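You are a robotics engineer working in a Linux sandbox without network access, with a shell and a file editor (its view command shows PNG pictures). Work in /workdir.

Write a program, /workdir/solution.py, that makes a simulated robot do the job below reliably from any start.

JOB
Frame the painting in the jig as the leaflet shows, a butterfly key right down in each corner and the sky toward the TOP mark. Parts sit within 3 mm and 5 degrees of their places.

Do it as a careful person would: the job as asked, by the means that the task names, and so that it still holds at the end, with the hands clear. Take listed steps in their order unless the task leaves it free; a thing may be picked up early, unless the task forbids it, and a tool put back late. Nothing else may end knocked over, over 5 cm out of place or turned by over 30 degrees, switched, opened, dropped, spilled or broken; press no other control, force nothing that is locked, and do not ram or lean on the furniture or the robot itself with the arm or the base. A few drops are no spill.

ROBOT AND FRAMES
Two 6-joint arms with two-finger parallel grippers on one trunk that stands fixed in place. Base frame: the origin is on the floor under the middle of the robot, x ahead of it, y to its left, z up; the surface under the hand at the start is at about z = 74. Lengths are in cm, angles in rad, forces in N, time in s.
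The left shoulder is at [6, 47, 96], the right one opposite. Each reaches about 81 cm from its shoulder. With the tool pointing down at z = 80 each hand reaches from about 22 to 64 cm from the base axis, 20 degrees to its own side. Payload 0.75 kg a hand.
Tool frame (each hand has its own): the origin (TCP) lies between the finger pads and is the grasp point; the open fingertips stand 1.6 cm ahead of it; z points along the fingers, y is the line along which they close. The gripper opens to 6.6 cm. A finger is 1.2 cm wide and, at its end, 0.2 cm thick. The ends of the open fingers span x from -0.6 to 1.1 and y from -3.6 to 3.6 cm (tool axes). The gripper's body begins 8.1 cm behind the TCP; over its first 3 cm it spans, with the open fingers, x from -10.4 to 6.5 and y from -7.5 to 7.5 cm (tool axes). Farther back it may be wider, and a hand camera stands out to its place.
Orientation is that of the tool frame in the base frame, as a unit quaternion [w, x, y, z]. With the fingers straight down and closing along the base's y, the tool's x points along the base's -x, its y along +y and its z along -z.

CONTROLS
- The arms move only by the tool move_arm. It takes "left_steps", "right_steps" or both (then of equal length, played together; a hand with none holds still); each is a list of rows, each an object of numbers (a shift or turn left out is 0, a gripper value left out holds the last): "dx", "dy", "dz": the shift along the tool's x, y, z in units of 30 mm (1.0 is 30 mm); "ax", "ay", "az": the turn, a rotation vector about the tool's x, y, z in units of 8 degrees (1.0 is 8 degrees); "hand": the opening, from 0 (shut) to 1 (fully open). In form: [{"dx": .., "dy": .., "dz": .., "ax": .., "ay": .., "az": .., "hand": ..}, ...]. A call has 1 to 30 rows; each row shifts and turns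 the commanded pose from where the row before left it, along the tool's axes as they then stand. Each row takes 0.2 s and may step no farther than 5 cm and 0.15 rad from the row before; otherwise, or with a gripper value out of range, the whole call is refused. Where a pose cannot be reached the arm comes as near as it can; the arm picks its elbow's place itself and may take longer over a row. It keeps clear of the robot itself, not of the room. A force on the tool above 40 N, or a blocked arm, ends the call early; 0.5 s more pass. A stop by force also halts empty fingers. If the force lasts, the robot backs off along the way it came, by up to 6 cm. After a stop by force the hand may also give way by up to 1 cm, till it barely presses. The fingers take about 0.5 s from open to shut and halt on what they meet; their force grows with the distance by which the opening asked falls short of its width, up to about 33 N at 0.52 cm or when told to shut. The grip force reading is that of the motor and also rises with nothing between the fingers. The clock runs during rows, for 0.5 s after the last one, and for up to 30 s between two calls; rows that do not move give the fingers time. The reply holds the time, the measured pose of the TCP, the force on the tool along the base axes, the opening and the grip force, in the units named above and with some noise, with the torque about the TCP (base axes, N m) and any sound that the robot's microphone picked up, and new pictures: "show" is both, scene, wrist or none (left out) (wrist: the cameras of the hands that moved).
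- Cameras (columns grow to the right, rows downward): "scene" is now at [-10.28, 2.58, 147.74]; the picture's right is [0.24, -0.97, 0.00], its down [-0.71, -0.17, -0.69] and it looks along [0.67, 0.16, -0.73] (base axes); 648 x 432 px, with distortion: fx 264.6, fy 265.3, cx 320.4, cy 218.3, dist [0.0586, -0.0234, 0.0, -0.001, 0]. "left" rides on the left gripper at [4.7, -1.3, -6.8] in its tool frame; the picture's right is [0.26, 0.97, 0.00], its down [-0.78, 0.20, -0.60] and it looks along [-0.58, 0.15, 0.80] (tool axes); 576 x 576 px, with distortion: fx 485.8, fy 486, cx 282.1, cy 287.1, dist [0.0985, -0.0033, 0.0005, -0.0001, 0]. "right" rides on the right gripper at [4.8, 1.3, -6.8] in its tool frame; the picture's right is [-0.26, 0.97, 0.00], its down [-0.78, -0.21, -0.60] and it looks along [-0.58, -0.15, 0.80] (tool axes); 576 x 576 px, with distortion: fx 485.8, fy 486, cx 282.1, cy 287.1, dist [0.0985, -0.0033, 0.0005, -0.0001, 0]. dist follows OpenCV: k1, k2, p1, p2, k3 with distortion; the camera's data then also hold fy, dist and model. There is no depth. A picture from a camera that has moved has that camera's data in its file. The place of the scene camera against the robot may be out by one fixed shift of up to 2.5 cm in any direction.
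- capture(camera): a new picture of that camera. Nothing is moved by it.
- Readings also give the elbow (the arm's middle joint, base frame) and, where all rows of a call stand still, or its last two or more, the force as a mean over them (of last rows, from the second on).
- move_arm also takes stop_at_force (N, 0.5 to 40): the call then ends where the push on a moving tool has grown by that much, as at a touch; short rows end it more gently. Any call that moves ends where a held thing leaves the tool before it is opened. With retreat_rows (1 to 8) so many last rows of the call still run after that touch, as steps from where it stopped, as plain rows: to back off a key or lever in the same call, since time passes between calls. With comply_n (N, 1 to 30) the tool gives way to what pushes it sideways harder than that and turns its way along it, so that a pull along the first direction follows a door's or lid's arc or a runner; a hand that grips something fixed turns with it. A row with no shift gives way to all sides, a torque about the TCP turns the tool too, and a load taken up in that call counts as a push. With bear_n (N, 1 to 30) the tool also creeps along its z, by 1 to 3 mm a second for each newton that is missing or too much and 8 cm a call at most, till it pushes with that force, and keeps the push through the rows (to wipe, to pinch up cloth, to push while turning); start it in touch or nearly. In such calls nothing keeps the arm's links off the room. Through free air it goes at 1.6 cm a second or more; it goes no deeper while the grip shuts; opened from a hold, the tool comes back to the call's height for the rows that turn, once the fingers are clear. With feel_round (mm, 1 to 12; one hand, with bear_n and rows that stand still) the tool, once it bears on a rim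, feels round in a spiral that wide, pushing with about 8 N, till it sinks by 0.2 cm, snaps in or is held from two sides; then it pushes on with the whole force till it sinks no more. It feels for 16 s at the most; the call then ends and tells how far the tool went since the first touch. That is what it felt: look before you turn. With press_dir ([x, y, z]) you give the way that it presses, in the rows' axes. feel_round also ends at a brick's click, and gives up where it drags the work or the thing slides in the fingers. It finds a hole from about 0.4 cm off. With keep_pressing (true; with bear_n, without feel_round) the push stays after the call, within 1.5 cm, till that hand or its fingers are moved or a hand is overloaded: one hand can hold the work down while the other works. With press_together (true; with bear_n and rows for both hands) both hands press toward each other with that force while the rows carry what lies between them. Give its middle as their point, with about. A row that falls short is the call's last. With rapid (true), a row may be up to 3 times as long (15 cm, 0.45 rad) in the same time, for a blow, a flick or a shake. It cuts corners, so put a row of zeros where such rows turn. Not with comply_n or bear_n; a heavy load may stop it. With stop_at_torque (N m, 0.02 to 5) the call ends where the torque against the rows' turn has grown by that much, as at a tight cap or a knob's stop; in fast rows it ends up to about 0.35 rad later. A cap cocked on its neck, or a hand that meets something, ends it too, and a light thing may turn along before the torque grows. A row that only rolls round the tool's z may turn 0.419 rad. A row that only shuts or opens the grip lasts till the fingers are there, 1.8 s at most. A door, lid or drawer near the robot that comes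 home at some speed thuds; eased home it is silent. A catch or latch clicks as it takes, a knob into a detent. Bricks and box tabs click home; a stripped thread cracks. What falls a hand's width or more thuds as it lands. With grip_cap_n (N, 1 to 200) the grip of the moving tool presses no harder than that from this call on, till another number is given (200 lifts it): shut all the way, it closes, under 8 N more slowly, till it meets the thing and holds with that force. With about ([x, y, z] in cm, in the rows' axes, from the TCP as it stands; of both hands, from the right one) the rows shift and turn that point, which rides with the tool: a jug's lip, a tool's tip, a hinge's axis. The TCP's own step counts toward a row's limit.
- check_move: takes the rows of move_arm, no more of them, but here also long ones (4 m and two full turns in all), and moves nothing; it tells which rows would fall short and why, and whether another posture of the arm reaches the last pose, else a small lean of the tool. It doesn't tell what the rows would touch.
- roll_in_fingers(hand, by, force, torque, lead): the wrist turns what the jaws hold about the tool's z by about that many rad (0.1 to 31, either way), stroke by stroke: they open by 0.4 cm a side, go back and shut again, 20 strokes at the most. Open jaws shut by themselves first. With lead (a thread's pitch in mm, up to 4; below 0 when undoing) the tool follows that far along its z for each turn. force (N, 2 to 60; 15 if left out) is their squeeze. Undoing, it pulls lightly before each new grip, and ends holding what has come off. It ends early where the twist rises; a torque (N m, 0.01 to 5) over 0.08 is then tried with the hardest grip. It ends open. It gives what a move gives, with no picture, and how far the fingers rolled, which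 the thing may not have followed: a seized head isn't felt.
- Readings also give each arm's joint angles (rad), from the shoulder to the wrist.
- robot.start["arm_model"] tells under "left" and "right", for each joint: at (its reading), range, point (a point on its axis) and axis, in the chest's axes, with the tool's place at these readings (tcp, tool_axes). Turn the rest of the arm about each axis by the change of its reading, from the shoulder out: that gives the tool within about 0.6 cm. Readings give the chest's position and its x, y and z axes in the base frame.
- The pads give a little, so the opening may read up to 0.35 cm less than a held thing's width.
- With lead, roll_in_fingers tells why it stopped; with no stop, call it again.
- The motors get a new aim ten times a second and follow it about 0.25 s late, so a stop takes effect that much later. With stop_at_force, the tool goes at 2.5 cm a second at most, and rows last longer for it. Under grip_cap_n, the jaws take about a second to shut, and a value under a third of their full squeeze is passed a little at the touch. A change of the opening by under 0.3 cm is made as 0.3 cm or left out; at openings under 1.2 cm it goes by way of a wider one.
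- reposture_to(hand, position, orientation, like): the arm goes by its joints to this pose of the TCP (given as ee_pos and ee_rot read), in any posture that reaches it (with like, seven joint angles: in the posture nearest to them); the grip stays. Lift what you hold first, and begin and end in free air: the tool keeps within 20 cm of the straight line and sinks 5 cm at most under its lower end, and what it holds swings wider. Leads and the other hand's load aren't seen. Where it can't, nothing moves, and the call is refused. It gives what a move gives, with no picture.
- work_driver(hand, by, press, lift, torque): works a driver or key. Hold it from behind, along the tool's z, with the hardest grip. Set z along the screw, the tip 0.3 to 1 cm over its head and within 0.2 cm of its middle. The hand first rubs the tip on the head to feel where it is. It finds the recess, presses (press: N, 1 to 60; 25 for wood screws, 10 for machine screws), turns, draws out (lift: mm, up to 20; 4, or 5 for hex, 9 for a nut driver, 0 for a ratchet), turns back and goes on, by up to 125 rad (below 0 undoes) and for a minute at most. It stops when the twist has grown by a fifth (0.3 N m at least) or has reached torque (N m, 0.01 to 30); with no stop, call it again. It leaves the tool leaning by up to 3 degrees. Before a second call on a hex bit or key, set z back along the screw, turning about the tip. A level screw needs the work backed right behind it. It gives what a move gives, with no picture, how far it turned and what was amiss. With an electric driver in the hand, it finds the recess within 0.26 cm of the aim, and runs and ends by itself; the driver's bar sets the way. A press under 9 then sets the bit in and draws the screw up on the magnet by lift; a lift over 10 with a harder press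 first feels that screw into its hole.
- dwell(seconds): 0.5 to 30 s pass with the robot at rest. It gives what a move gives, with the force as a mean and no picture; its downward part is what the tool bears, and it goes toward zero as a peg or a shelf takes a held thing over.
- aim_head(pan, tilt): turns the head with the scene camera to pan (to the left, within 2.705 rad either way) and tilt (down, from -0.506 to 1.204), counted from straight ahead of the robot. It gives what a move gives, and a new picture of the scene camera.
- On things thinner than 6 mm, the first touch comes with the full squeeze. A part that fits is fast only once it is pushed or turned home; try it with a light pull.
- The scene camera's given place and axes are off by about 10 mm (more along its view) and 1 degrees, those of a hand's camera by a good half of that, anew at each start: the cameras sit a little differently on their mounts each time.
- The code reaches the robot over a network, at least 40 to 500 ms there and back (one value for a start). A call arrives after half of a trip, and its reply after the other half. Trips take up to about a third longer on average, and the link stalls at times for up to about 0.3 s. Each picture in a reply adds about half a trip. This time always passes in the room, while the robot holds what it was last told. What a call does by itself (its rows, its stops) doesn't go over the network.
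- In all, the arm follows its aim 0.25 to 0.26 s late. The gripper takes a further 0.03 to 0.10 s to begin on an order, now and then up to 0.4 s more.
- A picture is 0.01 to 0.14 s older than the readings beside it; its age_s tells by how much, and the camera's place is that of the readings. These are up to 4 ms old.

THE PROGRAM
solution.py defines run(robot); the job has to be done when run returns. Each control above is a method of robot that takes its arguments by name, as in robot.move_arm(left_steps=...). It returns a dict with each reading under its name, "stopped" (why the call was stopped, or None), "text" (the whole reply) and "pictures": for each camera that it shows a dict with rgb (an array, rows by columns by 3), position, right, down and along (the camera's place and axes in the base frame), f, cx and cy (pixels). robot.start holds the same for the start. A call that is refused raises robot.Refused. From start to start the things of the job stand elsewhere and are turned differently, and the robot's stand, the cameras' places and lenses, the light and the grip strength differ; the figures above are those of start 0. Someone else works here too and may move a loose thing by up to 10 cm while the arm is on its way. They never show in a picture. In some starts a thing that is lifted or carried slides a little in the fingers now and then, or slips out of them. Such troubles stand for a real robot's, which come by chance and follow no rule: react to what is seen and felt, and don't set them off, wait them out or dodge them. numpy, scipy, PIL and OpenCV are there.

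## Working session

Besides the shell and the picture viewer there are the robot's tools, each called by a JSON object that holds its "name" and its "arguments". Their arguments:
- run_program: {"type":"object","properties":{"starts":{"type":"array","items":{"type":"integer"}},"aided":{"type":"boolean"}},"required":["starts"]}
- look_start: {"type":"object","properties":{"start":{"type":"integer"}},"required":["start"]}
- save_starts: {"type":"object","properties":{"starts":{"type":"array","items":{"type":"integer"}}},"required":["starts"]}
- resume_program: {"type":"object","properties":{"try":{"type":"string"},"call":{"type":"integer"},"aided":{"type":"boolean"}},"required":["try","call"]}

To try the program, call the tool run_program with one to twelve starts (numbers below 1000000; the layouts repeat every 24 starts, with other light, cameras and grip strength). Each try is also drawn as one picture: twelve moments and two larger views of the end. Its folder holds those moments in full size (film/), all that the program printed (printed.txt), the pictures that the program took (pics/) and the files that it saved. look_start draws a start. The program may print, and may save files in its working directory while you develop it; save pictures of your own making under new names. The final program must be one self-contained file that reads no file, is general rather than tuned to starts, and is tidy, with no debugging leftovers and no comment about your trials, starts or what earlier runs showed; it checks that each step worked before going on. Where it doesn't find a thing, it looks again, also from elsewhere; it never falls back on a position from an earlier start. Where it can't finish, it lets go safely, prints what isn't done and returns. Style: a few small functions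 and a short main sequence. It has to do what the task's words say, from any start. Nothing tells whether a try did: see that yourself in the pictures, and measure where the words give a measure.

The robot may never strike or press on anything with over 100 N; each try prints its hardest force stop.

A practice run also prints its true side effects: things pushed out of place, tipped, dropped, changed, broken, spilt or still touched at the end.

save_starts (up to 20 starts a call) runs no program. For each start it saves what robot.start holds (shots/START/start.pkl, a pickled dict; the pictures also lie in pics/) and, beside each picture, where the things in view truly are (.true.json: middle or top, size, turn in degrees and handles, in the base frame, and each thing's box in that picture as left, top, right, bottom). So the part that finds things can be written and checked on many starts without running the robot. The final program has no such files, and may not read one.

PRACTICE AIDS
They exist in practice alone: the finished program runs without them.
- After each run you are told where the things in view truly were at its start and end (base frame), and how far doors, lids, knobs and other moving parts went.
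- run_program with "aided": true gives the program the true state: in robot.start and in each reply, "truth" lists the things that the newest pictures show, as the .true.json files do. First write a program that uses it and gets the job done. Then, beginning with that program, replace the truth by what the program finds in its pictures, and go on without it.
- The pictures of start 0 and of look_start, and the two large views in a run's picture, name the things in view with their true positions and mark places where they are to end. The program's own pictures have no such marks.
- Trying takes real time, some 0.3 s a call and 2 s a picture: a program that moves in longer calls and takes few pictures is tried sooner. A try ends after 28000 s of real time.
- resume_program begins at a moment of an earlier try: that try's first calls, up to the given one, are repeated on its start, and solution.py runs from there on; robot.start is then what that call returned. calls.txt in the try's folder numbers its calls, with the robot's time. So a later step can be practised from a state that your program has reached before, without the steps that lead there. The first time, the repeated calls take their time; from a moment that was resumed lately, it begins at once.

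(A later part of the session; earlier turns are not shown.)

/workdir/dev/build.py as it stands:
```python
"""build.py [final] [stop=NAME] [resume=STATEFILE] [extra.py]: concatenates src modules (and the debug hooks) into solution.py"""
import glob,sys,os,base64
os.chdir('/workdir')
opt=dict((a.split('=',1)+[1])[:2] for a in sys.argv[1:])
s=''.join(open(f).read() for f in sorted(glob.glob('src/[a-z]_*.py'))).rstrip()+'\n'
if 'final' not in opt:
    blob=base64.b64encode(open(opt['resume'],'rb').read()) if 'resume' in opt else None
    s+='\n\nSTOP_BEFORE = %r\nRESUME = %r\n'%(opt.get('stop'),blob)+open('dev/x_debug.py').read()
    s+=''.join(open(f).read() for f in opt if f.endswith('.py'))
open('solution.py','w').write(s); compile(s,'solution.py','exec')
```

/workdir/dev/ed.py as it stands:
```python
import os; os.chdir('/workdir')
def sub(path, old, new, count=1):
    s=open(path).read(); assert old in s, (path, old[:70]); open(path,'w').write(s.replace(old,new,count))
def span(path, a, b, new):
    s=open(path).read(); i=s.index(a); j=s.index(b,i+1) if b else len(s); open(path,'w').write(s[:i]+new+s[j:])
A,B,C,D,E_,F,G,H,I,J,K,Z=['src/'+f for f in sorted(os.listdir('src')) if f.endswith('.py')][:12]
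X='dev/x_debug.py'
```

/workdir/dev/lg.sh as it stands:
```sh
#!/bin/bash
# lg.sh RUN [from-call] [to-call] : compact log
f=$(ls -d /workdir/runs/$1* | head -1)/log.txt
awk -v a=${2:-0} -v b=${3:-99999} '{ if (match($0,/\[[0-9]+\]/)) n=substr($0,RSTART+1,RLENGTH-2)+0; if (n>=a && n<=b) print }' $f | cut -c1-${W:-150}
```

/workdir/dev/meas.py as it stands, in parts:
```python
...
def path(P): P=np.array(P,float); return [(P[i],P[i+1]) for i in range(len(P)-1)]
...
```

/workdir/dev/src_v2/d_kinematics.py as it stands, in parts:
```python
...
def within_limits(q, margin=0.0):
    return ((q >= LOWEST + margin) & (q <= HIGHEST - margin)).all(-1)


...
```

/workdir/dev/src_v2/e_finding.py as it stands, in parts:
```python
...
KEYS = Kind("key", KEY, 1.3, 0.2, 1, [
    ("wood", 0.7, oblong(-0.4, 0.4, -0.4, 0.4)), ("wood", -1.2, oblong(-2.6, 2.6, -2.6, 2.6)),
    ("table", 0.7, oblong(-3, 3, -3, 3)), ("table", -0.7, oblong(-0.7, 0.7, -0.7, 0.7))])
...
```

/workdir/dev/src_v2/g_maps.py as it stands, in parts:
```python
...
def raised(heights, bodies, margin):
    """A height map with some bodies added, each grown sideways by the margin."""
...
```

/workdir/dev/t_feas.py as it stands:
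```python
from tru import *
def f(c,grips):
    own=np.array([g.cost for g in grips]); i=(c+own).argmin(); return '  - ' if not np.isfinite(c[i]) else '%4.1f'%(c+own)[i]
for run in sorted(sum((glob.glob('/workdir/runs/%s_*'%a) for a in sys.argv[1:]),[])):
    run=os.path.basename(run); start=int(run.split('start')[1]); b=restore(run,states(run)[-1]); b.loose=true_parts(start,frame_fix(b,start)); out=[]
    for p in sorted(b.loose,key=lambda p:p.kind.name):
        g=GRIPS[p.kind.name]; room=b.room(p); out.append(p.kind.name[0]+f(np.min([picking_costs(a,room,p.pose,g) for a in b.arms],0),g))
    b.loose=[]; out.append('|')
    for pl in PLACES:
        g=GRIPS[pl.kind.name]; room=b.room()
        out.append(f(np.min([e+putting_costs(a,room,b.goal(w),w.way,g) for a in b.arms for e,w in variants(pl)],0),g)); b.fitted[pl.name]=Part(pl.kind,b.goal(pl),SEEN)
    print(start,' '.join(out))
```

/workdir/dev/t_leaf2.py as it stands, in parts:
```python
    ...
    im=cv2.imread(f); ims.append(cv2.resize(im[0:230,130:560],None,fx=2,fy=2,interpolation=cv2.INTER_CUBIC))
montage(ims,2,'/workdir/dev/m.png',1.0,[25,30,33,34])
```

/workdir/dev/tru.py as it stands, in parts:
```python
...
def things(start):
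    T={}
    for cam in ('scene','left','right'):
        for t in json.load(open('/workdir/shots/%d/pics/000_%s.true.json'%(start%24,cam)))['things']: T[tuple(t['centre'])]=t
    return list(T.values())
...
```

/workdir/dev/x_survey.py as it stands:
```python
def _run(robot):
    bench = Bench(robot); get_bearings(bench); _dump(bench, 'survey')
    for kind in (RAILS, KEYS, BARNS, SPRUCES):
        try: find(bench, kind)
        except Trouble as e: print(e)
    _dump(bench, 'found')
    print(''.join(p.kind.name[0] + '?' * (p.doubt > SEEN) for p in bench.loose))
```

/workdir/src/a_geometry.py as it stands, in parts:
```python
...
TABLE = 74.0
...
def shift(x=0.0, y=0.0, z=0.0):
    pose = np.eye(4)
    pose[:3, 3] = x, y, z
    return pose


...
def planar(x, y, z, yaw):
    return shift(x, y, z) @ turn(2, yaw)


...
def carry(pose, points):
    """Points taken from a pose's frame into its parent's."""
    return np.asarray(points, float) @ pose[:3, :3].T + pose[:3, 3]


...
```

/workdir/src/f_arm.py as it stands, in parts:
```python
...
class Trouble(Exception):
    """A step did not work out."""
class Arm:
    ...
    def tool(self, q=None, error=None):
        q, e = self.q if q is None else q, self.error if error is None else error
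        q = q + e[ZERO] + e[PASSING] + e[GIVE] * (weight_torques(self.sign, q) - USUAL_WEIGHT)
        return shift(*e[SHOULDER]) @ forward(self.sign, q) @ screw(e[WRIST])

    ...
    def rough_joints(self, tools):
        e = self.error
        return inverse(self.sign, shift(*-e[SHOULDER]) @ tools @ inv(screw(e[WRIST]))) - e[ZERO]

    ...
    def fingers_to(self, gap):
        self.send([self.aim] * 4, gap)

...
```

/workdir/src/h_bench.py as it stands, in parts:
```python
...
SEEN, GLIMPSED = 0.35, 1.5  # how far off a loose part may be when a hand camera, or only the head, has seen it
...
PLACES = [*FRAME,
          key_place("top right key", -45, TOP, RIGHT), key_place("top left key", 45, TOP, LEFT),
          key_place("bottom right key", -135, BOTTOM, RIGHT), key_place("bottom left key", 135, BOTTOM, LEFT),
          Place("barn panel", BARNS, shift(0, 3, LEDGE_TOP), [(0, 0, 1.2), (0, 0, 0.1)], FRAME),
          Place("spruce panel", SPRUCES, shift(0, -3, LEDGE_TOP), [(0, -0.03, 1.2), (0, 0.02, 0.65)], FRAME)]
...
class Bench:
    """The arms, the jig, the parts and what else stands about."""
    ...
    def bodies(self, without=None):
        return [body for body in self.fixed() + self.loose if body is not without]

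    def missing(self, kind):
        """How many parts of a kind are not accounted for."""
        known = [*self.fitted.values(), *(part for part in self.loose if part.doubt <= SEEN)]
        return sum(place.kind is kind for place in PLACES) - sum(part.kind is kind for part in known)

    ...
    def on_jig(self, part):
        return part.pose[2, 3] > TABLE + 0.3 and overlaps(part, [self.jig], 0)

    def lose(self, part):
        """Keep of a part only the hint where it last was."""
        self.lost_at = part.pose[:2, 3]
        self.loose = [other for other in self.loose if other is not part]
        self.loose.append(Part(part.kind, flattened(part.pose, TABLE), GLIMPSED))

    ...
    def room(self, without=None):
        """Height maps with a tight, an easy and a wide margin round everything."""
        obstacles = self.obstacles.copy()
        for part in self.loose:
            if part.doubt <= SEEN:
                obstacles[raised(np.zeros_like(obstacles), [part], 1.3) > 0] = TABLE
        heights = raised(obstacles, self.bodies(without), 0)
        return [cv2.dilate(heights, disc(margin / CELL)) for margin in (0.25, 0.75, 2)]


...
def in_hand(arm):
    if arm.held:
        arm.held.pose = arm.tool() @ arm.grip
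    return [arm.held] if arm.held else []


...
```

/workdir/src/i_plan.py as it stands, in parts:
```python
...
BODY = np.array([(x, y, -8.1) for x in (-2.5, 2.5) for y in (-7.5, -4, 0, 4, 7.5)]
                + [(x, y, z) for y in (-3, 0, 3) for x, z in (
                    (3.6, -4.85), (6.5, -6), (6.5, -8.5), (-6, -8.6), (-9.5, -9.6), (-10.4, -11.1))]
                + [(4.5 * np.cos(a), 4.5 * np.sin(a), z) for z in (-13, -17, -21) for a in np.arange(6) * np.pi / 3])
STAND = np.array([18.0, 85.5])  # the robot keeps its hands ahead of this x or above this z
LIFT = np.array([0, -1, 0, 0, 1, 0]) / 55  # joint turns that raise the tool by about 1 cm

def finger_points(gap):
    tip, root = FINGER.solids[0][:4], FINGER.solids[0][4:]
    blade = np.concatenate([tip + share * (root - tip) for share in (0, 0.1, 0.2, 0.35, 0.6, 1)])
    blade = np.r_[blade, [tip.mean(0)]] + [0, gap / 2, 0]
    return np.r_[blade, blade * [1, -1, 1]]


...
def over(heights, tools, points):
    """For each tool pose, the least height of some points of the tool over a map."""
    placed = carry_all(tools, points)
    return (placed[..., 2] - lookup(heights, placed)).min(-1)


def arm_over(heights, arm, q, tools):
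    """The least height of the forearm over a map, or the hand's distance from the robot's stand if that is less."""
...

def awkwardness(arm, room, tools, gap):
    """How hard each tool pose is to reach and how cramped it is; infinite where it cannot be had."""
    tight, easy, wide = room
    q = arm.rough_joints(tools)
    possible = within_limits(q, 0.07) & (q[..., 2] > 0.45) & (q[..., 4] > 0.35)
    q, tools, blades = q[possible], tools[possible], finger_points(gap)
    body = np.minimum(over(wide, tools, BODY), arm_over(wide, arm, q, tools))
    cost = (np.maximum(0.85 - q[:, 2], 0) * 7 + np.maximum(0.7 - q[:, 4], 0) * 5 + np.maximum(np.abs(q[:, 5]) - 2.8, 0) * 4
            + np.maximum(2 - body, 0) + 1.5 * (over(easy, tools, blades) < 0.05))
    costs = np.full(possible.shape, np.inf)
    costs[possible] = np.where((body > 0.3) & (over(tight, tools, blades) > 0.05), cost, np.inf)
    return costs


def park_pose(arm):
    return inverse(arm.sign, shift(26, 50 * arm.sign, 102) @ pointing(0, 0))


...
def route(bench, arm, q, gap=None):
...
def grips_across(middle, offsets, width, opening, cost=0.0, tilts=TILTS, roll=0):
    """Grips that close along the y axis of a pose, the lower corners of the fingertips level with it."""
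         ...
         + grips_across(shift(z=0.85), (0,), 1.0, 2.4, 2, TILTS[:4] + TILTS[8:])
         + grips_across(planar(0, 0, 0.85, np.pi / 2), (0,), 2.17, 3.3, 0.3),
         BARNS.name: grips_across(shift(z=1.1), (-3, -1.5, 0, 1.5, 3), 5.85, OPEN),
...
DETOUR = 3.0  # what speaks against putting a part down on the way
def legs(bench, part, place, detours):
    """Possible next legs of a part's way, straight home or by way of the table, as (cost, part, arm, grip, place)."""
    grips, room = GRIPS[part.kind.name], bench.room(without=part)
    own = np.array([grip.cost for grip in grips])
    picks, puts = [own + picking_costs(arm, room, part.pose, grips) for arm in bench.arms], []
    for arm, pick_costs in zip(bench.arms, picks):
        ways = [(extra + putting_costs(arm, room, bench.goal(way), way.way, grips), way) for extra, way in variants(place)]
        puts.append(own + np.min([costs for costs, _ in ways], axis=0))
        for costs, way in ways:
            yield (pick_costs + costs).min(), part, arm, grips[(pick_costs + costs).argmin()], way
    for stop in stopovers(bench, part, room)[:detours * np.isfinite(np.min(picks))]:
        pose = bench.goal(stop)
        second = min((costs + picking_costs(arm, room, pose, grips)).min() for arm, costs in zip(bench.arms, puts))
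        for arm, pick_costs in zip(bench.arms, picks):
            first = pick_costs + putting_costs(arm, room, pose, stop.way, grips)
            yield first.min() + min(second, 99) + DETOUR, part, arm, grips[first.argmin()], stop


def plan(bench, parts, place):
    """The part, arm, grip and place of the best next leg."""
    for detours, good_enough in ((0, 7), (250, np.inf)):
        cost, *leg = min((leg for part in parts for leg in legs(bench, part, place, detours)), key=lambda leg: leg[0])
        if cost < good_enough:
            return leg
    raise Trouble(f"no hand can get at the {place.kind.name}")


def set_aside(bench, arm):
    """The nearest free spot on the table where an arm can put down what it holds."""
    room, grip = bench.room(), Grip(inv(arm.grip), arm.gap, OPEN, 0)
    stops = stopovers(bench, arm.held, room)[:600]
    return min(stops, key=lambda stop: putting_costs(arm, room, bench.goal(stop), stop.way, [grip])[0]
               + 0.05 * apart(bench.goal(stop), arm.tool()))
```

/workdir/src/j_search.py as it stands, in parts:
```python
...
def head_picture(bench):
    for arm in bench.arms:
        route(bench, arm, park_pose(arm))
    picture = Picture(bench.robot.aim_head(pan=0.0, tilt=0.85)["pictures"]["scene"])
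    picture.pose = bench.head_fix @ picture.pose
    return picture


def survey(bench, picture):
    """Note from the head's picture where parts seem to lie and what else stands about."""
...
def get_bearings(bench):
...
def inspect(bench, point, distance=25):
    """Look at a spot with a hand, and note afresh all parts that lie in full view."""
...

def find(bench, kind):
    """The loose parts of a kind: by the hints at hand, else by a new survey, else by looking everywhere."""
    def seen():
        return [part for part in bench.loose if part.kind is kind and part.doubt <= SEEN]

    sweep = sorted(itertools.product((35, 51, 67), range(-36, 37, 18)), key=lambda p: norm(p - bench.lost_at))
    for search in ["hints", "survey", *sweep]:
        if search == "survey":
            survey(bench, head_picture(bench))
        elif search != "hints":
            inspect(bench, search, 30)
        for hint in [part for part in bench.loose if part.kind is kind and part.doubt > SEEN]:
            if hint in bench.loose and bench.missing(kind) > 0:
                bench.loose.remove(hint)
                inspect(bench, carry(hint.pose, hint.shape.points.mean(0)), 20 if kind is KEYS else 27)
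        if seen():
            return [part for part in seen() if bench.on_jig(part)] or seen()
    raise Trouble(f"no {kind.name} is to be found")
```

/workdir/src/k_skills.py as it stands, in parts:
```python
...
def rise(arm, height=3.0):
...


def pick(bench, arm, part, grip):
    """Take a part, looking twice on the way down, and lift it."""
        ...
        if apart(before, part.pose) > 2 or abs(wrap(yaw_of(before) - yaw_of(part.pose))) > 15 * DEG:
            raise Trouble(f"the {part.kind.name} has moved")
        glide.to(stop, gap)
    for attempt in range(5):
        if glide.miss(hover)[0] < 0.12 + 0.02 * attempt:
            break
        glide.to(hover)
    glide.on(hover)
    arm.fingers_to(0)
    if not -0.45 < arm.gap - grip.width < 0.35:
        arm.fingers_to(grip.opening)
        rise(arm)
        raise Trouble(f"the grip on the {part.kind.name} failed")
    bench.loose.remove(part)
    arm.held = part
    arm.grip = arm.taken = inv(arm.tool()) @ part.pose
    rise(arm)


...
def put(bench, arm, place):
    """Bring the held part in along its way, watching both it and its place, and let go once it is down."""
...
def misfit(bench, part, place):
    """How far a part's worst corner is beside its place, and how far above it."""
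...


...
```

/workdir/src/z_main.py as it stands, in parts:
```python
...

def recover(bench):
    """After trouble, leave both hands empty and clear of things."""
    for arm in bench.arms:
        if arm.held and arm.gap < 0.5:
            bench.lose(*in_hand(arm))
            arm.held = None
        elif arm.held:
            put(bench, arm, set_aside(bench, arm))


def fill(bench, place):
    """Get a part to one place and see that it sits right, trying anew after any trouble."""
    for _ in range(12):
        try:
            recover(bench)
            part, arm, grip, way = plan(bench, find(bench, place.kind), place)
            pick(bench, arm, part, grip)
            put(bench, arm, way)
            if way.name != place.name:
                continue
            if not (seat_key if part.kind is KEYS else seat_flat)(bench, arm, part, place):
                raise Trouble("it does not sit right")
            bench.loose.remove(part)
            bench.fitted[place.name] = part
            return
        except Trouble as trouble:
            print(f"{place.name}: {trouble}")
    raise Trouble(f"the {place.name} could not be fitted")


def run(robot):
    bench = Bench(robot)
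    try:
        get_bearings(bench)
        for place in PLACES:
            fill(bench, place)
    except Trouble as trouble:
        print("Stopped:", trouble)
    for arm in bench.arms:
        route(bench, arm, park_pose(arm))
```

```bash
cd /workdir; cat > /tmp/e1.py <<'E'
import sys; sys.path.insert(0,'/workdir/dev')
from ed import *
span(H,'''        obstacles = self.obstacles.copy()
''','''        return [cv2.dilate(heights''','''        heights = raised(self.obstacles, self.bodies(without), 0)
''')
span(I,'def awkwardness','def park_pose','''def awkwardness(arm, room, tools, gap):
    """How hard each tool pose is to reach and how cramped it is; infinite where it cannot be had."""
    tight, easy, wide = room
    q = arm.rough_joints(tools)
    possible = within_limits(q, SPARE) & (q[..., 2] > 0.45) & (q[..., 4] > 0.35)
    q, tools, blades = q[possible], tools[possible], finger_points(gap)
    body, roomy = (np.minimum(over(heights, tools, BODY), arm_over(heights, arm, q, tools)) for heights in (tight, wide))
    cost = (np.maximum(0.85 - q[:, 2], 0) * 7 + np.maximum(0.7 - q[:, 4], 0) * 5 + np.maximum(np.abs(q[:, 5]) - 2.8, 0) * 4
            + np.maximum(q[:, 1] - 1.14, 0) * 40 + np.clip(2 - roomy, 0, 2) + 5 * (roomy < 0.3)
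            + 1.5 * (over(easy, tools, blades) < 0.05))
    costs = np.full(possible.shape, np.inf)
    costs[possible] = np.where((body > 0.8) & (over(tight, tools, blades) > 0.05), cost, np.inf)
    return costs


''')
sub(I,"LIFT = np.array","SPARE = np.array([0.07, 0.04, 0.07, 0.07, 0.07, 0.07])  # kept free at the ends of each joint's range\nLIFT = np.array")
sub(I,'''         + grips_across(planar(0, 0, 0.85, np.pi / 2), (0,), 2.17, 3.3, 0.3),''','''         + grips_across(shift(z=0.6), (0,), 1.1, 2.4, 4, (-45, 40, 45))
         + grips_across(planar(0, 0, 0.85, np.pi / 2), (0,), 2.17, 3.3, 0.3)
         + grips_across(planar(0, 0, 0.6, np.pi / 2), (0,), 2.17, 3.3, 2, (-45, 40, 45)),''')
sub(I,'first.min() + min(second, 99) + DETOUR','first.min() + second + DETOUR')
span(I,'def plan(','def set_aside','''def plan(bench, parts, place):
    """The part, arm, grip and place of the best next leg, or None."""
    for detours, good_enough in ((0, 7), (250, np.inf)):
        cost, *leg = min((leg for part in parts for leg in legs(bench, part, place, detours)), key=lambda leg: leg[0])
        if cost < good_enough:
            return leg
    return None


''')
span(J,'def find(bench',None,'''def searches(bench, kind):
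    """The loose parts of a kind as they turn up: by the hints at hand, by a new survey, by looking everywhere."""
    sweep = sorted(itertools.product((35, 51, 67), range(-36, 37, 18)), key=lambda p: norm(p - bench.lost_at))
    for search in ["hints", "survey", *sweep]:
        if search == "survey":
            survey(bench, head_picture(bench))
        elif search != "hints":
            inspect(bench, search, 30)
        for hint in [part for part in bench.loose if part.kind is kind and part.doubt > SEEN]:
            if hint in bench.loose and bench.missing(kind) > 0:
                bench.loose.remove(hint)
                inspect(bench, carry(hint.pose, hint.shape.points.mean(0)), 20 if kind is KEYS else 27)
        if seen := [part for part in bench.loose if part.kind is kind and part.doubt <= SEEN]:
            yield [part for part in seen if bench.on_jig(part)] or seen


def next_leg(bench, place):
    for parts in searches(bench, place.kind):
        if leg := plan(bench, parts, place):
            return leg
    raise Trouble(f"no {place.kind.name} is to be had")


''')
sub(K,'''    arm.fingers_to(0)
    if not -0.45''','''    arm.fingers_to(0)
    if part.kind is KEYS:  # a finger may have tipped it, so let it settle between the two
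        arm.fingers_to(arm.gap + 0.6)
        arm.fingers_to(0)
    if not -0.45''')
span(Z,'def recover',None,'''def recover(bench):
    """After trouble, leave both hands empty and clear of things."""
    for arm in bench.arms:
        if arm.held:
            arm.fingers_to(0)
        if arm.held and arm.gap < 0.5:
            bench.lose(*in_hand(arm))
            arm.held = None
        if arm.tool()[2, 3] < TABLE + 6.5:
            rise(arm)
        if arm.held:
            put(bench, arm, set_aside(bench, arm))


def bring(bench, place):
    """Put a part down at its place, by way of the table if need be. Tells the arm and the part."""
    for key in bench.loose:
        if key.kind is place.kind is KEYS and np.all(np.less(misfit(bench, key, place), (0.4, 0.75))):
            return bench.arms[0], key
    for _ in range(4):
        part, arm, grip, way = next_leg(bench, place)
        pick(bench, arm, part, grip)
        put(bench, arm, way)
        if way.name == place.name:
            return arm, part
    raise Trouble(f"the {place.kind.name} cannot be handed on")


def fill(bench, place):
    """Get a part to one place and see that it sits right, trying anew after any trouble."""
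    for attempt in range(10):
        try:
            if attempt:
                recover(bench)
            arm, part = bring(bench, place)
            if not (seat_key if part.kind is KEYS else seat_flat)(bench, arm, part, place):
                raise Trouble("it does not sit right")
            bench.loose.remove(part)
            bench.fitted[place.name] = part
            return
        except Trouble as trouble:
            print(f"{place.name}: {trouble}")
    raise Trouble(f"the {place.name} could not be fitted")


def run(robot):
    bench = Bench(robot)
    try:
        get_bearings(bench)
        for place in PLACES:
            fill(bench, place)
    except Trouble as trouble:
        print("Stopped:", trouble)
    for arm in bench.arms:
        route(bench, arm, park_pose(arm))
''')
sub('dev/x_survey.py','try: find(bench, kind)','try: next(searches(bench, kind), None)')
E
python3 /tmp/e1.py; cd dev; sed -i 's/b.loose=true_parts(start,frame_fix(b,start)); out=\[\]/b.loose=true_parts(start,frame_fix(b,start)); out=[]; b.obstacles[raised(np.zeros_like(b.obstacles),b.loose,2.5)>0]=np.where(start in (28,33),TABLE,b.obstacles[raised(np.zeros_like(b.obstacles),b.loose,2.5)>0])/' t_feas.py; time python3 t_feas.py 027 026
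```

```text
/workdir/dev/tru.py:27: RuntimeWarning: Mean of empty slice.
  a,c=A[w]-A[w].mean(0),B_[w]-B_[w].mean(0); ang=np.arctan2((a[:,0]*c[:,1]-a[:,1]*c[:,0]).sum(),(a*c).sum())
numpy/_core/_methods.py:144: RuntimeWarning: invalid value encountered in scalar divide
  ret = ret.dtype.type(ret / rcount)
Traceback (most recent call last):
  File "/workdir/dev/t_feas.py", line 5, in <module>
    run=os.path.basename(run); start=int(run.split('start')[1]); b=restore(run,states(run)[-1]); b.loose=true_parts(start,frame_fix(b,start)); out=[]; b.obstacles[raised(np.zeros_like(b.obstacles),b.loose,2.5)>0]=np.where(start in (28,33),TABLE,b.obstacles[raised(np.zeros_like(b.obstacles),b.loose,2.5)>0])
                                                                                                                          ~~~~~~~~~^^^^^^^^^
  File "/workdir/dev/tru.py", line 27, in frame_fix
    a,c=A[w]-A[w].mean(0),B_[w]-B_[w].mean(0); ang=np.arctan2((a[:,0]*c[:,1]-a[:,1]*c[:,0]).sum(),(a*c).sum())
                                                               ~^^^^^
IndexError: too many indices for array: array is 1-dimensional, but 2 were indexed

real	0m1.808s
user	0m0.787s
sys	0m0.192s
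```

```bash
cd /workdir/dev; time python3 t_feas.py 027
```

```text
24 b 0.1 k 7.6 k 1.2 k 0.3 k 0.1 r 0.1 r 0.1 r 0.1 r 5.1 s 0.1 |  5.5  0.3  0.6  0.3  3.5  3.8  0.1  1.4  1.8  1.1
25 b 0.3 k 4.8 k 0.1 k 0.1 k 0.1 r 0.1 r 0.1 r 0.1 r 5.1 s 0.1 |  3.2  0.1  0.3  0.1  0.9  3.8  0.1  0.1  0.9  0.3
26 b 0.1 k 0.1 k 0.4 k 0.1 k 0.1 r 0.1 r 0.1 r 0.1 r 0.1 s 0.1 |  3.1  0.1  0.1  0.1  3.2  4.0  0.1  0.1  0.7  0.3
27 b 0.1 k 1.2 k 0.3 k 0.1 k 0.1 r 0.1 r 0.1 r  -  r 5.1 s 0.1 |  4.0  0.1  0.1  0.1  1.2  3.9  0.1  0.1  0.9  0.3
28 b 0.1 k 0.1 k 1.1 k 0.1 k 1.0 r 0.1 r 0.1 r 5.4 r 5.1 s 0.1 |  3.1  0.1  0.3  0.1  1.0  3.8  0.1  0.1  0.9  0.3
29 b 0.1 k 0.4 k 0.1 k 0.4 k 0.1 r 0.1 r 0.1 r 0.1 r 0.1 s 0.1 |  3.1  0.1  0.1  0.1  2.6  3.7  0.1  0.1  0.3  0.1
30 b 0.1 k 0.1 k 0.5 k12.7 k 0.1 r 0.1 r 0.1 r 0.1 r 2.1 s 0.1 |  3.1  0.1  0.1  0.1  0.9  4.9  0.1  0.1  0.9  0.3
31 b 0.3 k 0.1 k 0.1 k 0.1 k 0.1 r 0.1 r 0.1 r 0.1 r 0.1 s 0.1 |  1.5  0.1  0.1  0.1  0.4  3.8  0.1  0.1  0.1  0.1
32 b 0.1 k 4.2 k 2.6 k 0.6 k 0.1 r 0.1 r 0.1 r 0.1 r 0.1 s 0.1 |  3.1  0.1  0.3  0.1  3.2  3.8  0.1  0.1  0.9  0.3
33 b 0.1 k13.7 k 0.1 k 0.1 k 0.1 r 0.1 r 0.1 r 0.1 r 0.1 s 0.1 |  3.7  0.1  0.3  0.1  0.7  3.4  0.1  0.1  0.9  0.3
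34 b 0.5 k 4.4 k 0.1 k 0.1 k 0.1 r 0.1 r 0.1 r 0.1 r12.1 s 0.1 |  0.1  0.1  0.1  0.1  0.4  2.8  0.1  0.1  0.1  0.1
35 b 0.1 k 0.6 k 3.2 k 0.6 k 1.9 r 0.4 r 0.1 r 0.1 r 2.7 s 0.1 |  3.8  0.1  0.3  0.1  0.9  3.2  0.1  0.1  0.9  0.3
real	0m12.993s
user	0m10.078s
sys	0m0.134s
```

```bash
cd /workdir; python3 dev/build.py
```

```text
(no output)
```

{"name": "run_program", "arguments": {"starts": [37,38,41,44,47], "aided": true}}

```text
start 37: the program ran to its end; ended at 2426 s after 894 calls; force stops 0; side effects: none; picture: runs/028_start37/film.png
truly, at the start (base frame, cm): walnut rail middle [38.0, 14.4, 74.9], turned 5.0 degrees; butterfly key middle [54.5, -17.6, 74.8], turned -126.0 degrees; walnut rail middle [38.2, 23.8, 74.9], turned 16.0 degrees; butterfly key middle [63.6, -20.4, 74.8], turned -22.0 degrees; walnut rail middle [36.3, 35.4, 74.9], turned -2.0 degrees; butterfly key middle [61.4, -27.0, 74.8], turned -21.0 degrees; walnut rail middle [54.9, 25.0, 74.9], turned -71.0 degrees; butterfly key middle [55.0, -32.4, 74.8], turned 28.0 degrees; barn panel middle [45.6, -34.5, 75.0], turned 110.0 degrees; spruce panel middle [33.8, -16.1, 75.0], turned -163.0 degrees; floor slat middle [40.7, 44.3, 74.7], turned -1.0 degrees; floor slat middle [40.7, 50.9, 74.7], turned 1.0 degrees; carrier end middle [56.0, 50.5, 81.5], turned -180.0 degrees; floor slat middle [40.7, 57.5, 74.7], turned 0.0 degrees; bit holder middle [36.7, 65.5, 74.8], turned 0.0 degrees
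truly, at the end (base frame, cm): walnut rail middle [50.1, 4.9, 76.1], turned -180.0 degrees; butterfly key middle [57.7, 5.6, 76.6], turned -44.0 degrees; walnut rail middle [57.1, -2.0, 76.1], turned 90.0 degrees; butterfly key middle [42.5, 5.5, 76.6], turned 45.0 degrees; walnut rail middle [43.2, -2.1, 76.1], turned -90.0 degrees; butterfly key middle [57.7, -9.6, 76.6], turned 47.0 degrees; walnut rail middle [50.1, -9.0, 76.1], turned 0.0 degrees; butterfly key middle [42.5, -9.7, 76.6], turned -45.0 degrees; barn panel middle [50.1, 0.9, 77.0], turned -90.0 degrees; spruce panel middle [50.2, -5.0, 77.0], turned -89.0 degrees; floor slat middle [40.7, 50.9, 74.7], turned 1.0 degrees; floor slat middle [40.7, 44.3, 74.7], turned -1.0 degrees; floor slat middle [40.7, 57.5, 74.7], turned 0.0 degrees; bit holder middle [36.7, 65.5, 74.8], turned 0.0 degrees; handle key middle [38.1, 74.2, 77.3], turned 0.0 degrees; carrier end middle [56.0, 50.5, 81.5], turned -180.0 degrees
spruce panel: it does not sit right
spruce panel: no spruce panel is to be had
spruce panel: no spruce panel is to be had
spruce panel: no spruce panel is to be had
spruce panel: no spruce panel is to be had
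spruce panel: no spruce panel is to be had
spruce panel: no spruce panel is to be had
spruce panel: no spruce panel is to be had
spruce panel: no spruce panel is to be had
spruce panel: no spruce panel is to be had
Stopped: the spruce panel could not be fitted

start 38: the program ran to its end; ended at 809 s after 357 calls; force stops 0; side effects: fr key1 is still touched; picture: runs/028_start38/film.png
truly, at the start (base frame, cm): walnut rail middle [35.6, 19.2, 74.9], turned 141.0 degrees; butterfly key middle [66.0, -14.8, 74.8], turned 116.0 degrees; walnut rail middle [41.4, 37.1, 74.9], turned 3.0 degrees; butterfly key middle [64.1, -20.9, 74.8], turned 80.0 degrees; walnut rail middle [41.7, 30.5, 74.9], turned -1.0 degrees; butterfly key middle [56.5, -19.1, 74.8], turned 151.0 degrees; walnut rail middle [56.0, 16.6, 74.9], turned -142.0 degrees; butterfly key middle [76.5, -36.4, 74.8], turned -33.0 degrees; barn panel middle [48.9, -31.9, 75.0], turned -100.0 degrees; spruce panel middle [41.0, -21.6, 75.0], turned -69.0 degrees; floor slat middle [40.7, 44.3, 74.7], turned -1.0 degrees; floor slat middle [40.7, 50.9, 74.7], turned 1.0 degrees; carrier end middle [56.0, 50.5, 81.5], turned -180.0 degrees; floor slat middle [40.7, 57.5, 74.7], turned 0.0 degrees
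truly, at the end (base frame, cm): walnut rail middle [43.2, -2.5, 76.1], turned -90.0 degrees; butterfly key middle [66.0, -14.8, 74.8], turned 116.0 degrees; walnut rail middle [50.9, -8.4, 76.4], turned 4.0 degrees; butterfly key middle [25.8, 50.1, 100.8], turned -178.0 degrees; walnut rail middle [46.5, 12.7, 74.9], turned -175.0 degrees; butterfly key middle [56.4, -0.7, 76.7], turned -148.0 degrees; walnut rail middle [57.5, 6.9, 76.9], turned 77.0 degrees; butterfly key middle [76.5, -36.4, 74.8], turned -33.0 degrees; barn panel middle [48.9, -31.9, 75.0], turned -100.0 degrees; spruce panel middle [41.0, -21.6, 75.0], turned -69.0 degrees; floor slat middle [40.7, 50.9, 74.7], turned 1.0 degrees; floor slat middle [40.7, 44.3, 74.7], turned -1.0 degrees; floor slat middle [40.7, 57.5, 74.7], turned 0.0 degrees; bit holder middle [36.7, 65.5, 74.8], turned 0.0 degrees; handle key middle [38.1, 74.2, 77.3], turned 0.0 degrees; carrier end middle [56.0, 50.5, 81.5], turned -180.0 degrees
right rail: the rail is not where it was
top left key: the key does not go in
top left key: the left hand cannot reach there
top left key: the left hand cannot reach there
top left key: the left hand cannot reach there
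top left key: the left hand cannot reach there
top left key: the left hand cannot reach there
top left key: the left hand cannot reach there
top left key: the left hand cannot reach there
top left key: the left hand cannot reach there
top left key: the left hand cannot reach there
Stopped: the top left key could not be fitted

start 41: the program ran to its end; ended at 1049 s after 515 calls; force stops 0; side effects: none; picture: runs/028_start41/film.png
truly, at the start (base frame, cm): walnut rail middle [33.0, 20.0, 74.9], turned -7.0 degrees; butterfly key middle [51.1, -11.5, 74.8], turned -134.0 degrees; walnut rail middle [36.5, 27.7, 74.9], turned 0.0 degrees; butterfly key middle [56.8, -17.1, 74.8], turned -103.0 degrees; walnut rail middle [44.9, 38.9, 74.9], turned -4.0 degrees; butterfly key middle [50.3, -18.1, 74.8], turned 110.0 degrees; walnut rail middle [53.9, 23.9, 74.9], turned 86.0 degrees; butterfly key middle [68.1, -29.9, 74.8], turned 154.0 degrees; barn panel middle [50.9, -27.6, 75.0], turned 107.0 degrees; spruce panel middle [37.5, -14.9, 75.0], turned -83.0 degrees; carrier end middle [51.0, 55.5, 81.5], turned -180.0 degrees; floor slat middle [35.7, 49.3, 74.7], turned -1.0 degrees; floor slat middle [35.7, 55.9, 74.7], turned 1.0 degrees; soccer ball middle [72.6, 45.0, 84.2], turned -131.0 degrees; floor slat middle [35.7, 62.5, 74.7], turned 0.0 degrees; frame leaflet middle [76.5, -1.2, 87.3], turned -92.0 degrees
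truly, at the end (base frame, cm): walnut rail middle [52.2, 3.0, 76.1], turned 90.0 degrees; butterfly key middle [37.6, -4.6, 76.6], turned 134.0 degrees; walnut rail middle [45.1, 10.0, 76.1], turned -180.0 degrees; butterfly key middle [52.8, 10.6, 76.6], turned -44.0 degrees; walnut rail middle [45.2, -4.0, 76.1], turned 0.0 degrees; butterfly key middle [52.8, -4.6, 76.6], turned 45.0 degrees; walnut rail middle [38.2, 3.1, 76.1], turned -90.0 degrees; butterfly key middle [37.6, 10.7, 76.6], turned -135.0 degrees; barn panel middle [45.2, 6.1, 77.0], turned -90.0 degrees; spruce panel middle [45.2, 0.0, 77.0], turned -90.0 degrees; floor slat middle [35.7, 49.3, 74.7], turned -1.0 degrees; floor slat middle [35.7, 55.9, 74.7], turned 1.0 degrees; floor slat middle [35.7, 62.5, 74.7], turned 0.0 degrees; carrier end middle [51.0, 55.5, 81.5], turned -180.0 degrees; bit holder middle [31.7, 70.5, 74.8], turned 0.0 degrees; handle key middle [33.1, 79.2, 77.3], turned 0.0 degrees

start 44: the program ran to its end; ended at 1363 s after 726 calls; force stops 5, the hardest at 46 N; side effects: fr rail2 is still touched; picture: runs/028_start44/film.png
truly, at the start (base frame, cm): walnut rail middle [42.4, 13.6, 74.9], turned -3.0 degrees; butterfly key middle [52.7, -17.4, 74.8], turned 116.0 degrees; walnut rail middle [40.6, 25.8, 74.9], turned 39.0 degrees; butterfly key middle [68.5, -15.7, 74.8], turned -135.0 degrees; walnut rail middle [40.2, 38.0, 74.9], turned 178.0 degrees; butterfly key middle [68.5, -20.9, 74.8], turned -15.0 degrees; walnut rail middle [56.9, 26.7, 74.9], turned -90.0 degrees; butterfly key middle [74.0, -38.7, 74.8], turned 134.0 degrees; barn panel middle [35.3, -35.4, 75.0], turned -111.0 degrees; spruce panel middle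 [43.4, -21.0, 75.0], turned 116.0 degrees; floor slat middle [40.7, 44.3, 74.7], turned -1.0 degrees; floor slat middle [40.7, 50.9, 74.7], turned 1.0 degrees; carrier end middle [56.0, 50.5, 81.5], turned -180.0 degrees
truly, at the end (base frame, cm): walnut rail middle [48.4, -1.4, 76.1], turned -78.0 degrees; butterfly key middle [52.7, -17.4, 74.8], turned 116.0 degrees; walnut rail middle [57.2, -2.1, 76.1], turned 90.0 degrees; butterfly key middle [68.5, -15.7, 74.8], turned -135.0 degrees; walnut rail middle [27.4, 49.8, 98.9], turned -177.0 degrees; butterfly key middle [68.5, -20.9, 74.8], turned -15.0 degrees; walnut rail middle [43.2, -1.9, 76.1], turned -90.0 degrees; butterfly key middle [74.0, -38.7, 74.8], turned 134.0 degrees; barn panel middle [35.3, -35.4, 75.0], turned -111.0 degrees; spruce panel middle [43.4, -21.0, 75.0], turned 116.0 degrees; floor slat middle [40.7, 50.9, 74.7], turned 1.0 degrees; floor slat middle [39.9, 44.2, 74.7], turned -1.0 degrees; floor slat middle [40.7, 57.5, 74.7], turned 0.0 degrees; bit holder middle [36.7, 65.5, 74.8], turned 0.0 degrees; handle key middle [38.1, 74.2, 77.3], turned 0.0 degrees; carrier end middle [56.0, 50.5, 81.5], turned -180.0 degrees
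top rail: the rail is not where it was
bottom rail: the left arm was stopped: stopped in row 5 (left hand): the held thing left the tool; the commanded pose is now the measured one
bottom rail: the rail cannot be lined up
bottom rail: the rail cannot be lined up
bottom rail: the right arm was stopped: stopped in row 8 (right hand): the force on the tool passed its limit at 43 N (the readings are from after the stop); the commanded pose is now the measured one
bottom rail: the right arm was stopped: stopped in row 8 (right hand): the force on the tool passed its limit at 44 N (the readings are from after the stop); the commanded pose is now the measured one
bottom rail: the right arm was stopped: stopped in row 8 (right hand): the force on the tool passed its limit at 46 N (the readings are from after the stop); the commanded pose is now the measured one
bottom rail: the rail cannot be lined up
bottom rail: the rail cannot be lined up
left rail: the left arm was stopped: stopped in row 4 (left hand): the held thing left the tool; the commanded pose is now the measured one
left rail: the left arm was stopped: stopped in row 4 (left hand): the held thing left the tool; the commanded pose is now the measured one
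left rail: the left arm was stopped: stopped in row 4 (left hand): the held thing left the tool; the commanded pose is now the measured one
left rail: the left arm was stopped: stopped in row 6 (left hand): the held thing left the tool; the commanded pose is now the measured one
left rail: the rail cannot be lined up
left rail: the rail does not go in
left rail: the left arm was stopped: stopped in row 7 (left hand): the force on the tool passed its limit at 40 N (the readings are from after the stop); the commanded pose is now the measured one
left rail: the left hand cannot reach there
left rail: the left hand cannot reach there
left rail: the left arm was stopped: stopped in row 7 (left hand): the force on the tool passed its limit at 40 N (the readings are from after the stop); the commanded pose is now the measured one
Stopped: the left rail could not be fitted

start 47: the program ran to its end; ended at 2328 s after 868 calls; force stops 0; side effects: none; picture: runs/028_start47/film.png
truly, at the start (base frame, cm): walnut rail middle [43.1, 14.4, 74.9], turned 172.0 degrees; butterfly key middle [65.1, -19.2, 74.8], turned -92.0 degrees; walnut rail middle [49.7, 22.5, 74.9], turned -5.0 degrees; butterfly key middle [69.2, -24.4, 74.8], turned 152.0 degrees; walnut rail middle [46.0, 30.6, 74.9], turned 1.0 degrees; butterfly key middle [63.9, -34.6, 74.8], turned -36.0 degrees; walnut rail middle [66.9, 25.1, 74.9], turned -91.0 degrees; butterfly key middle [57.4, -30.8, 74.8], turned 87.0 degrees; barn panel middle [39.6, -29.5, 75.0], turned -27.0 degrees; spruce panel middle [37.7, -5.9, 75.0], turned 171.0 degrees; floor slat middle [45.7, 44.3, 74.7], turned -1.0 degrees; floor slat middle [45.7, 50.9, 74.7], turned 1.0 degrees; carrier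 end middle [61.0, 50.5, 81.5], turned -180.0 degrees; floor slat middle [45.7, 57.5, 74.7], turned 0.0 degrees
truly, at the end (base frame, cm): walnut rail middle [62.2, -1.9, 76.1], turned 90.0 degrees; butterfly key middle [62.9, 5.6, 76.6], turned 136.0 degrees; walnut rail middle [48.2, -2.1, 76.1], turned -90.0 degrees; butterfly key middle [47.5, -9.6, 76.6], turned -45.0 degrees; walnut rail middle [55.3, 5.0, 76.1], turned 180.0 degrees; butterfly key middle [71.2, -26.1, 74.6], turned 66.0 degrees; walnut rail middle [55.1, -9.0, 76.1], turned 0.0 degrees; butterfly key middle [55.9, -31.4, 74.6], turned 89.0 degrees; barn panel middle [39.6, -29.5, 75.0], turned -27.0 degrees; spruce panel middle [37.7, -5.9, 75.0], turned 171.0 degrees; floor slat middle [45.7, 50.9, 74.7], turned 1.0 degrees; floor slat middle [45.7, 44.3, 74.7], turned -1.0 degrees; floor slat middle [45.7, 57.5, 74.7], turned 0.0 degrees; bit holder middle [41.7, 65.5, 74.8], turned 0.0 degrees; handle key middle [43.1, 74.2, 77.3], turned 0.0 degrees; carrier end middle [61.0, 50.5, 81.5], turned -180.0 degrees
right rail: the rail is not where it was
top right key: the right arm was stopped: stopped in row 4 (right hand): the held thing left the tool; the commanded pose is now the measured one
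top right key: the right arm was stopped: stopped in row 5 (right hand): the held thing left the tool; the commanded pose is now the measured one
top right key: the right arm was stopped: stopped in row 7 (right hand): the held thing left the tool; the commanded pose is now the measured one
top right key: the key is not where it was put
top right key: the key is not where it was put
bottom left key: no key is to be had
bottom left key: no key is to be had
bottom left key: no key is to be had
bottom left key: no key is to be had
bottom left key: no key is to be had
bottom left key: no key is to be had
bottom left key: no key is to be had
bottom left key: no key is to be had
bottom left key: no key is to be had
bottom left key: no key is to be had
Stopped: the bottom left key could not be fitted
```

```bash
cd /workdir; W=210 dev/lg.sh 028_start38 | grep "####\|pick \|put \|STOP\|TROUBLE\|misfit\|push_rail\|line_up\|SOUND\|let_go" | head -70
```

```text
[27] #### fill top rail t=65 real=65
[34] pick left rail (50.79 16.90 74.00 y-141.5 t0.0) tilt -30 x 4.4 w 3.0
[43] put top rail (53.25 -3.20 75.20 y102.2 t0.0)
  [52] =line_up (53.23 -3.17 76.27 y102.6 t0.6) truth [([54.9, -2.4, 77.3], 102.0, 1)]
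  [53] let_go (53.16 -3.27 75.12 y102.3 t0.2)
[57] =misfit [ 4.29 -0.08] off (0.04 2.35 -0.14 y12.3 t0.6) [([54.8, -2.4, 76.1], 102.0, 0)]
[57] push_rail (53.13 -3.26 75.20 y102.6 t0.0)
[70] =misfit [ 0.23 -0.09] off (0.19 -0.12 -0.12 y0.1 t0.9) [([57.2, -2.0, 76.1], 90.0, 0)]
[70] #### fill bottom rail t=166 real=196
[70] pick left rail (33.10 19.37 74.00 y141.1 t0.0) tilt -18 x 0.1 w 3.0
[79] put bottom rail (37.39 -3.37 75.20 y-89.8 t0.0)
  [90] =line_up (37.35 -3.41 76.27 y-90.0 t0.2) truth [([43.2, -2.0, 77.3], -90.0, 1)]
  [91] let_go (37.40 -3.38 75.05 y-89.9 t0.2)
[95] =misfit [ 0.1  -0.12] off (-0.09 -0.02 -0.16 y0.0 t0.3) [([43.2, -2.0, 76.1], -90.0, 0)]
[95] #### fill left rail t=212 real=242
[95] pick left rail (37.87 26.90 74.00 y-0.9 t0.0) tilt -18 x -0.1 w 3.0
[103] put left rail (46.40 5.72 75.20 y-179.8 t0.0)
  [111] =line_up (46.32 6.08 77.18 y179.9 t0.1) truth [([50.1, 5.3, 78.1], 180.0, 0)]
  [112] let_go (46.44 5.67 75.25 y-179.5 t0.2)
[116] =misfit [0.18 0.15] off (0.11 -0.06 0.01 y0.5 t1.3) [([50.1, 5.0, 76.1], -180.0, 0)]
[116] #### fill right rail t=254 real=305
[116] pick left rail (37.74 33.49 74.00 y3.3 t0.0) tilt -10 x -4.7 w 3.0
[124] put table (31.00 -2.00 74.00 y90.0 t0.0)
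  [131] =line_up (31.03 -1.99 75.13 y90.1 t0.8) truth []
  [132] let_go (31.05 -2.11 73.96 y90.0 t0.3)
[134] pick right rail (31.05 -2.11 74.00 y90.0 t0.0) tilt -10 x 0.1 w 3.0
  [139] TROUBLE the rail is not where it was
[142] pick right rail (32.36 -10.22 74.00 y88.4 t0.0) tilt -10 x 0.1 w 3.0
[150] put right rail (46.47 -12.38 75.20 y0.2 t0.0)
  [176] =line_up (46.45 -12.74 77.16 y0.3 t0.6) truth [([50.2, -9.4, 78.1], 0.0, 0)]
  [177] let_go (46.41 -12.30 75.16 y0.4 t0.3)
[181] =misfit [ 0.18 -0.14] off (-0.13 0.05 -0.27 y0.4 t1.5) [([50.2, -9.0, 76.1], 0.0, 0)]
[181] #### fill top right key t=394 real=484
[181] =misfit [10.65 -1.8 ] off (-7.62 -5.93 -1.80 y-45.6 t0.0) [([56.5, -19.1, 74.8], 151.0, 0)]
[181] =misfit [10.33 -1.8 ] off (1.96 -9.14 -1.80 y-45.6 t0.0) [([66.0, -14.8, 74.8], 116.0, 0)]
[181] =misfit [13.76 -1.8 ] off (-3.59 -12.34 -1.80 y-45.6 t0.0) [([64.1, -20.9, 74.8], 80.0, 0), ([56.5, -19.1, 74.8], 151.0, 0)]
[181] =misfit [57.3 -1.8] off (42.58 36.85 -1.80 y-45.6 t0.0) []
[181] =misfit [33.62 -1.8 ] off (-6.04 -32.11 -1.80 y-45.6 t0.0) [([76.5, -36.4, 74.8], -33.0, 0)]
[183] pick right key (52.82 -20.29 74.00 y151.3 t0.0) tilt -18 x -0.1 w 1.0
[196] put top right key (54.15 -10.83 75.80 y-134.5 t0.0)
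  [223] =line_up (53.99 -10.88 77.04 y-134.6 t1.0) truth [([57.6, -9.5, 77.8], -135.0, 9)]
  [224] let_go (53.92 -10.99 76.14 y-134.8 t0.4)
[236] =misfit [0.05 0.01] off (0.03 -0.03 0.00 y0.3 t0.1) [([57.7, -9.6, 76.6], -135.0, 0)]
[236] #### fill top left key t=510 real=641
[236] =misfit [27.86 -1.8 ] off (-23.08 14.33 -1.80 y-56.4 t0.0) [([64.1, -20.9, 74.8], 80.0, 0)]
[236] =misfit [22.27 -1.8 ] off (-20.17 8.68 -1.80 y-20.0 t0.0) [([66.0, -14.8, 74.8], 116.0, 0)]
[236] pick right key (60.31 -22.08 74.00 y78.9 t0.0) tilt -24 x -0.0 w 2.2
[249] put table (29.00 10.00 74.00 y180.0 t0.0)
  [262] =line_up (29.07 10.01 74.95 y179.9 t0.3) truth [([32.9, 11.4, 75.9], 179.0, 2)]
  [263] let_go (29.12 10.24 74.00 y-179.8 t0.3)
[265] pick left key (29.12 10.24 74.00 y-179.8 t0.0) tilt -30 x 0.2 w 1.0
[277] put top left key (53.98 4.33 75.80 y-44.7 t0.0)
  [289] =line_up (53.91 4.23 77.27 y-44.8 t0.3) truth [([57.6, 5.6, 77.9], -45.0, 7)]
  [293] =line_up (53.88 4.36 77.18 y-44.8 t0.4) truth [([57.6, 5.7, 77.9], -45.0, 7)]
  [306] =line_up (53.86 4.23 77.24 y-44.7 t0.5) truth [([57.6, 5.6, 77.9], -45.0, 6)]
  [324] =line_up (53.66 4.34 77.10 y-44.1 t0.4) truth [([57.4, 5.7, 77.8], -44.0, 7)]
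  [336] =line_up (53.74 4.25 77.25 y-44.5 t0.2) truth [([57.5, 5.6, 77.9], -45.0, 6)]
  [343] =line_up (53.79 4.37 77.03 y-44.1 t0.4) truth [([57.5, 5.7, 77.7], -44.0, 6)]
    [345] STOP None ['left hand out of reach, approached as far as the arm can: row 3 (row 3: joint 6 at its end (1 is at the shoulder); short by 0.0 cm and 0.0 rad)', "left joints allow a turn about the tool's
  [346] TROUBLE the key does not go in
[357] #### end t=809 real=1039
```

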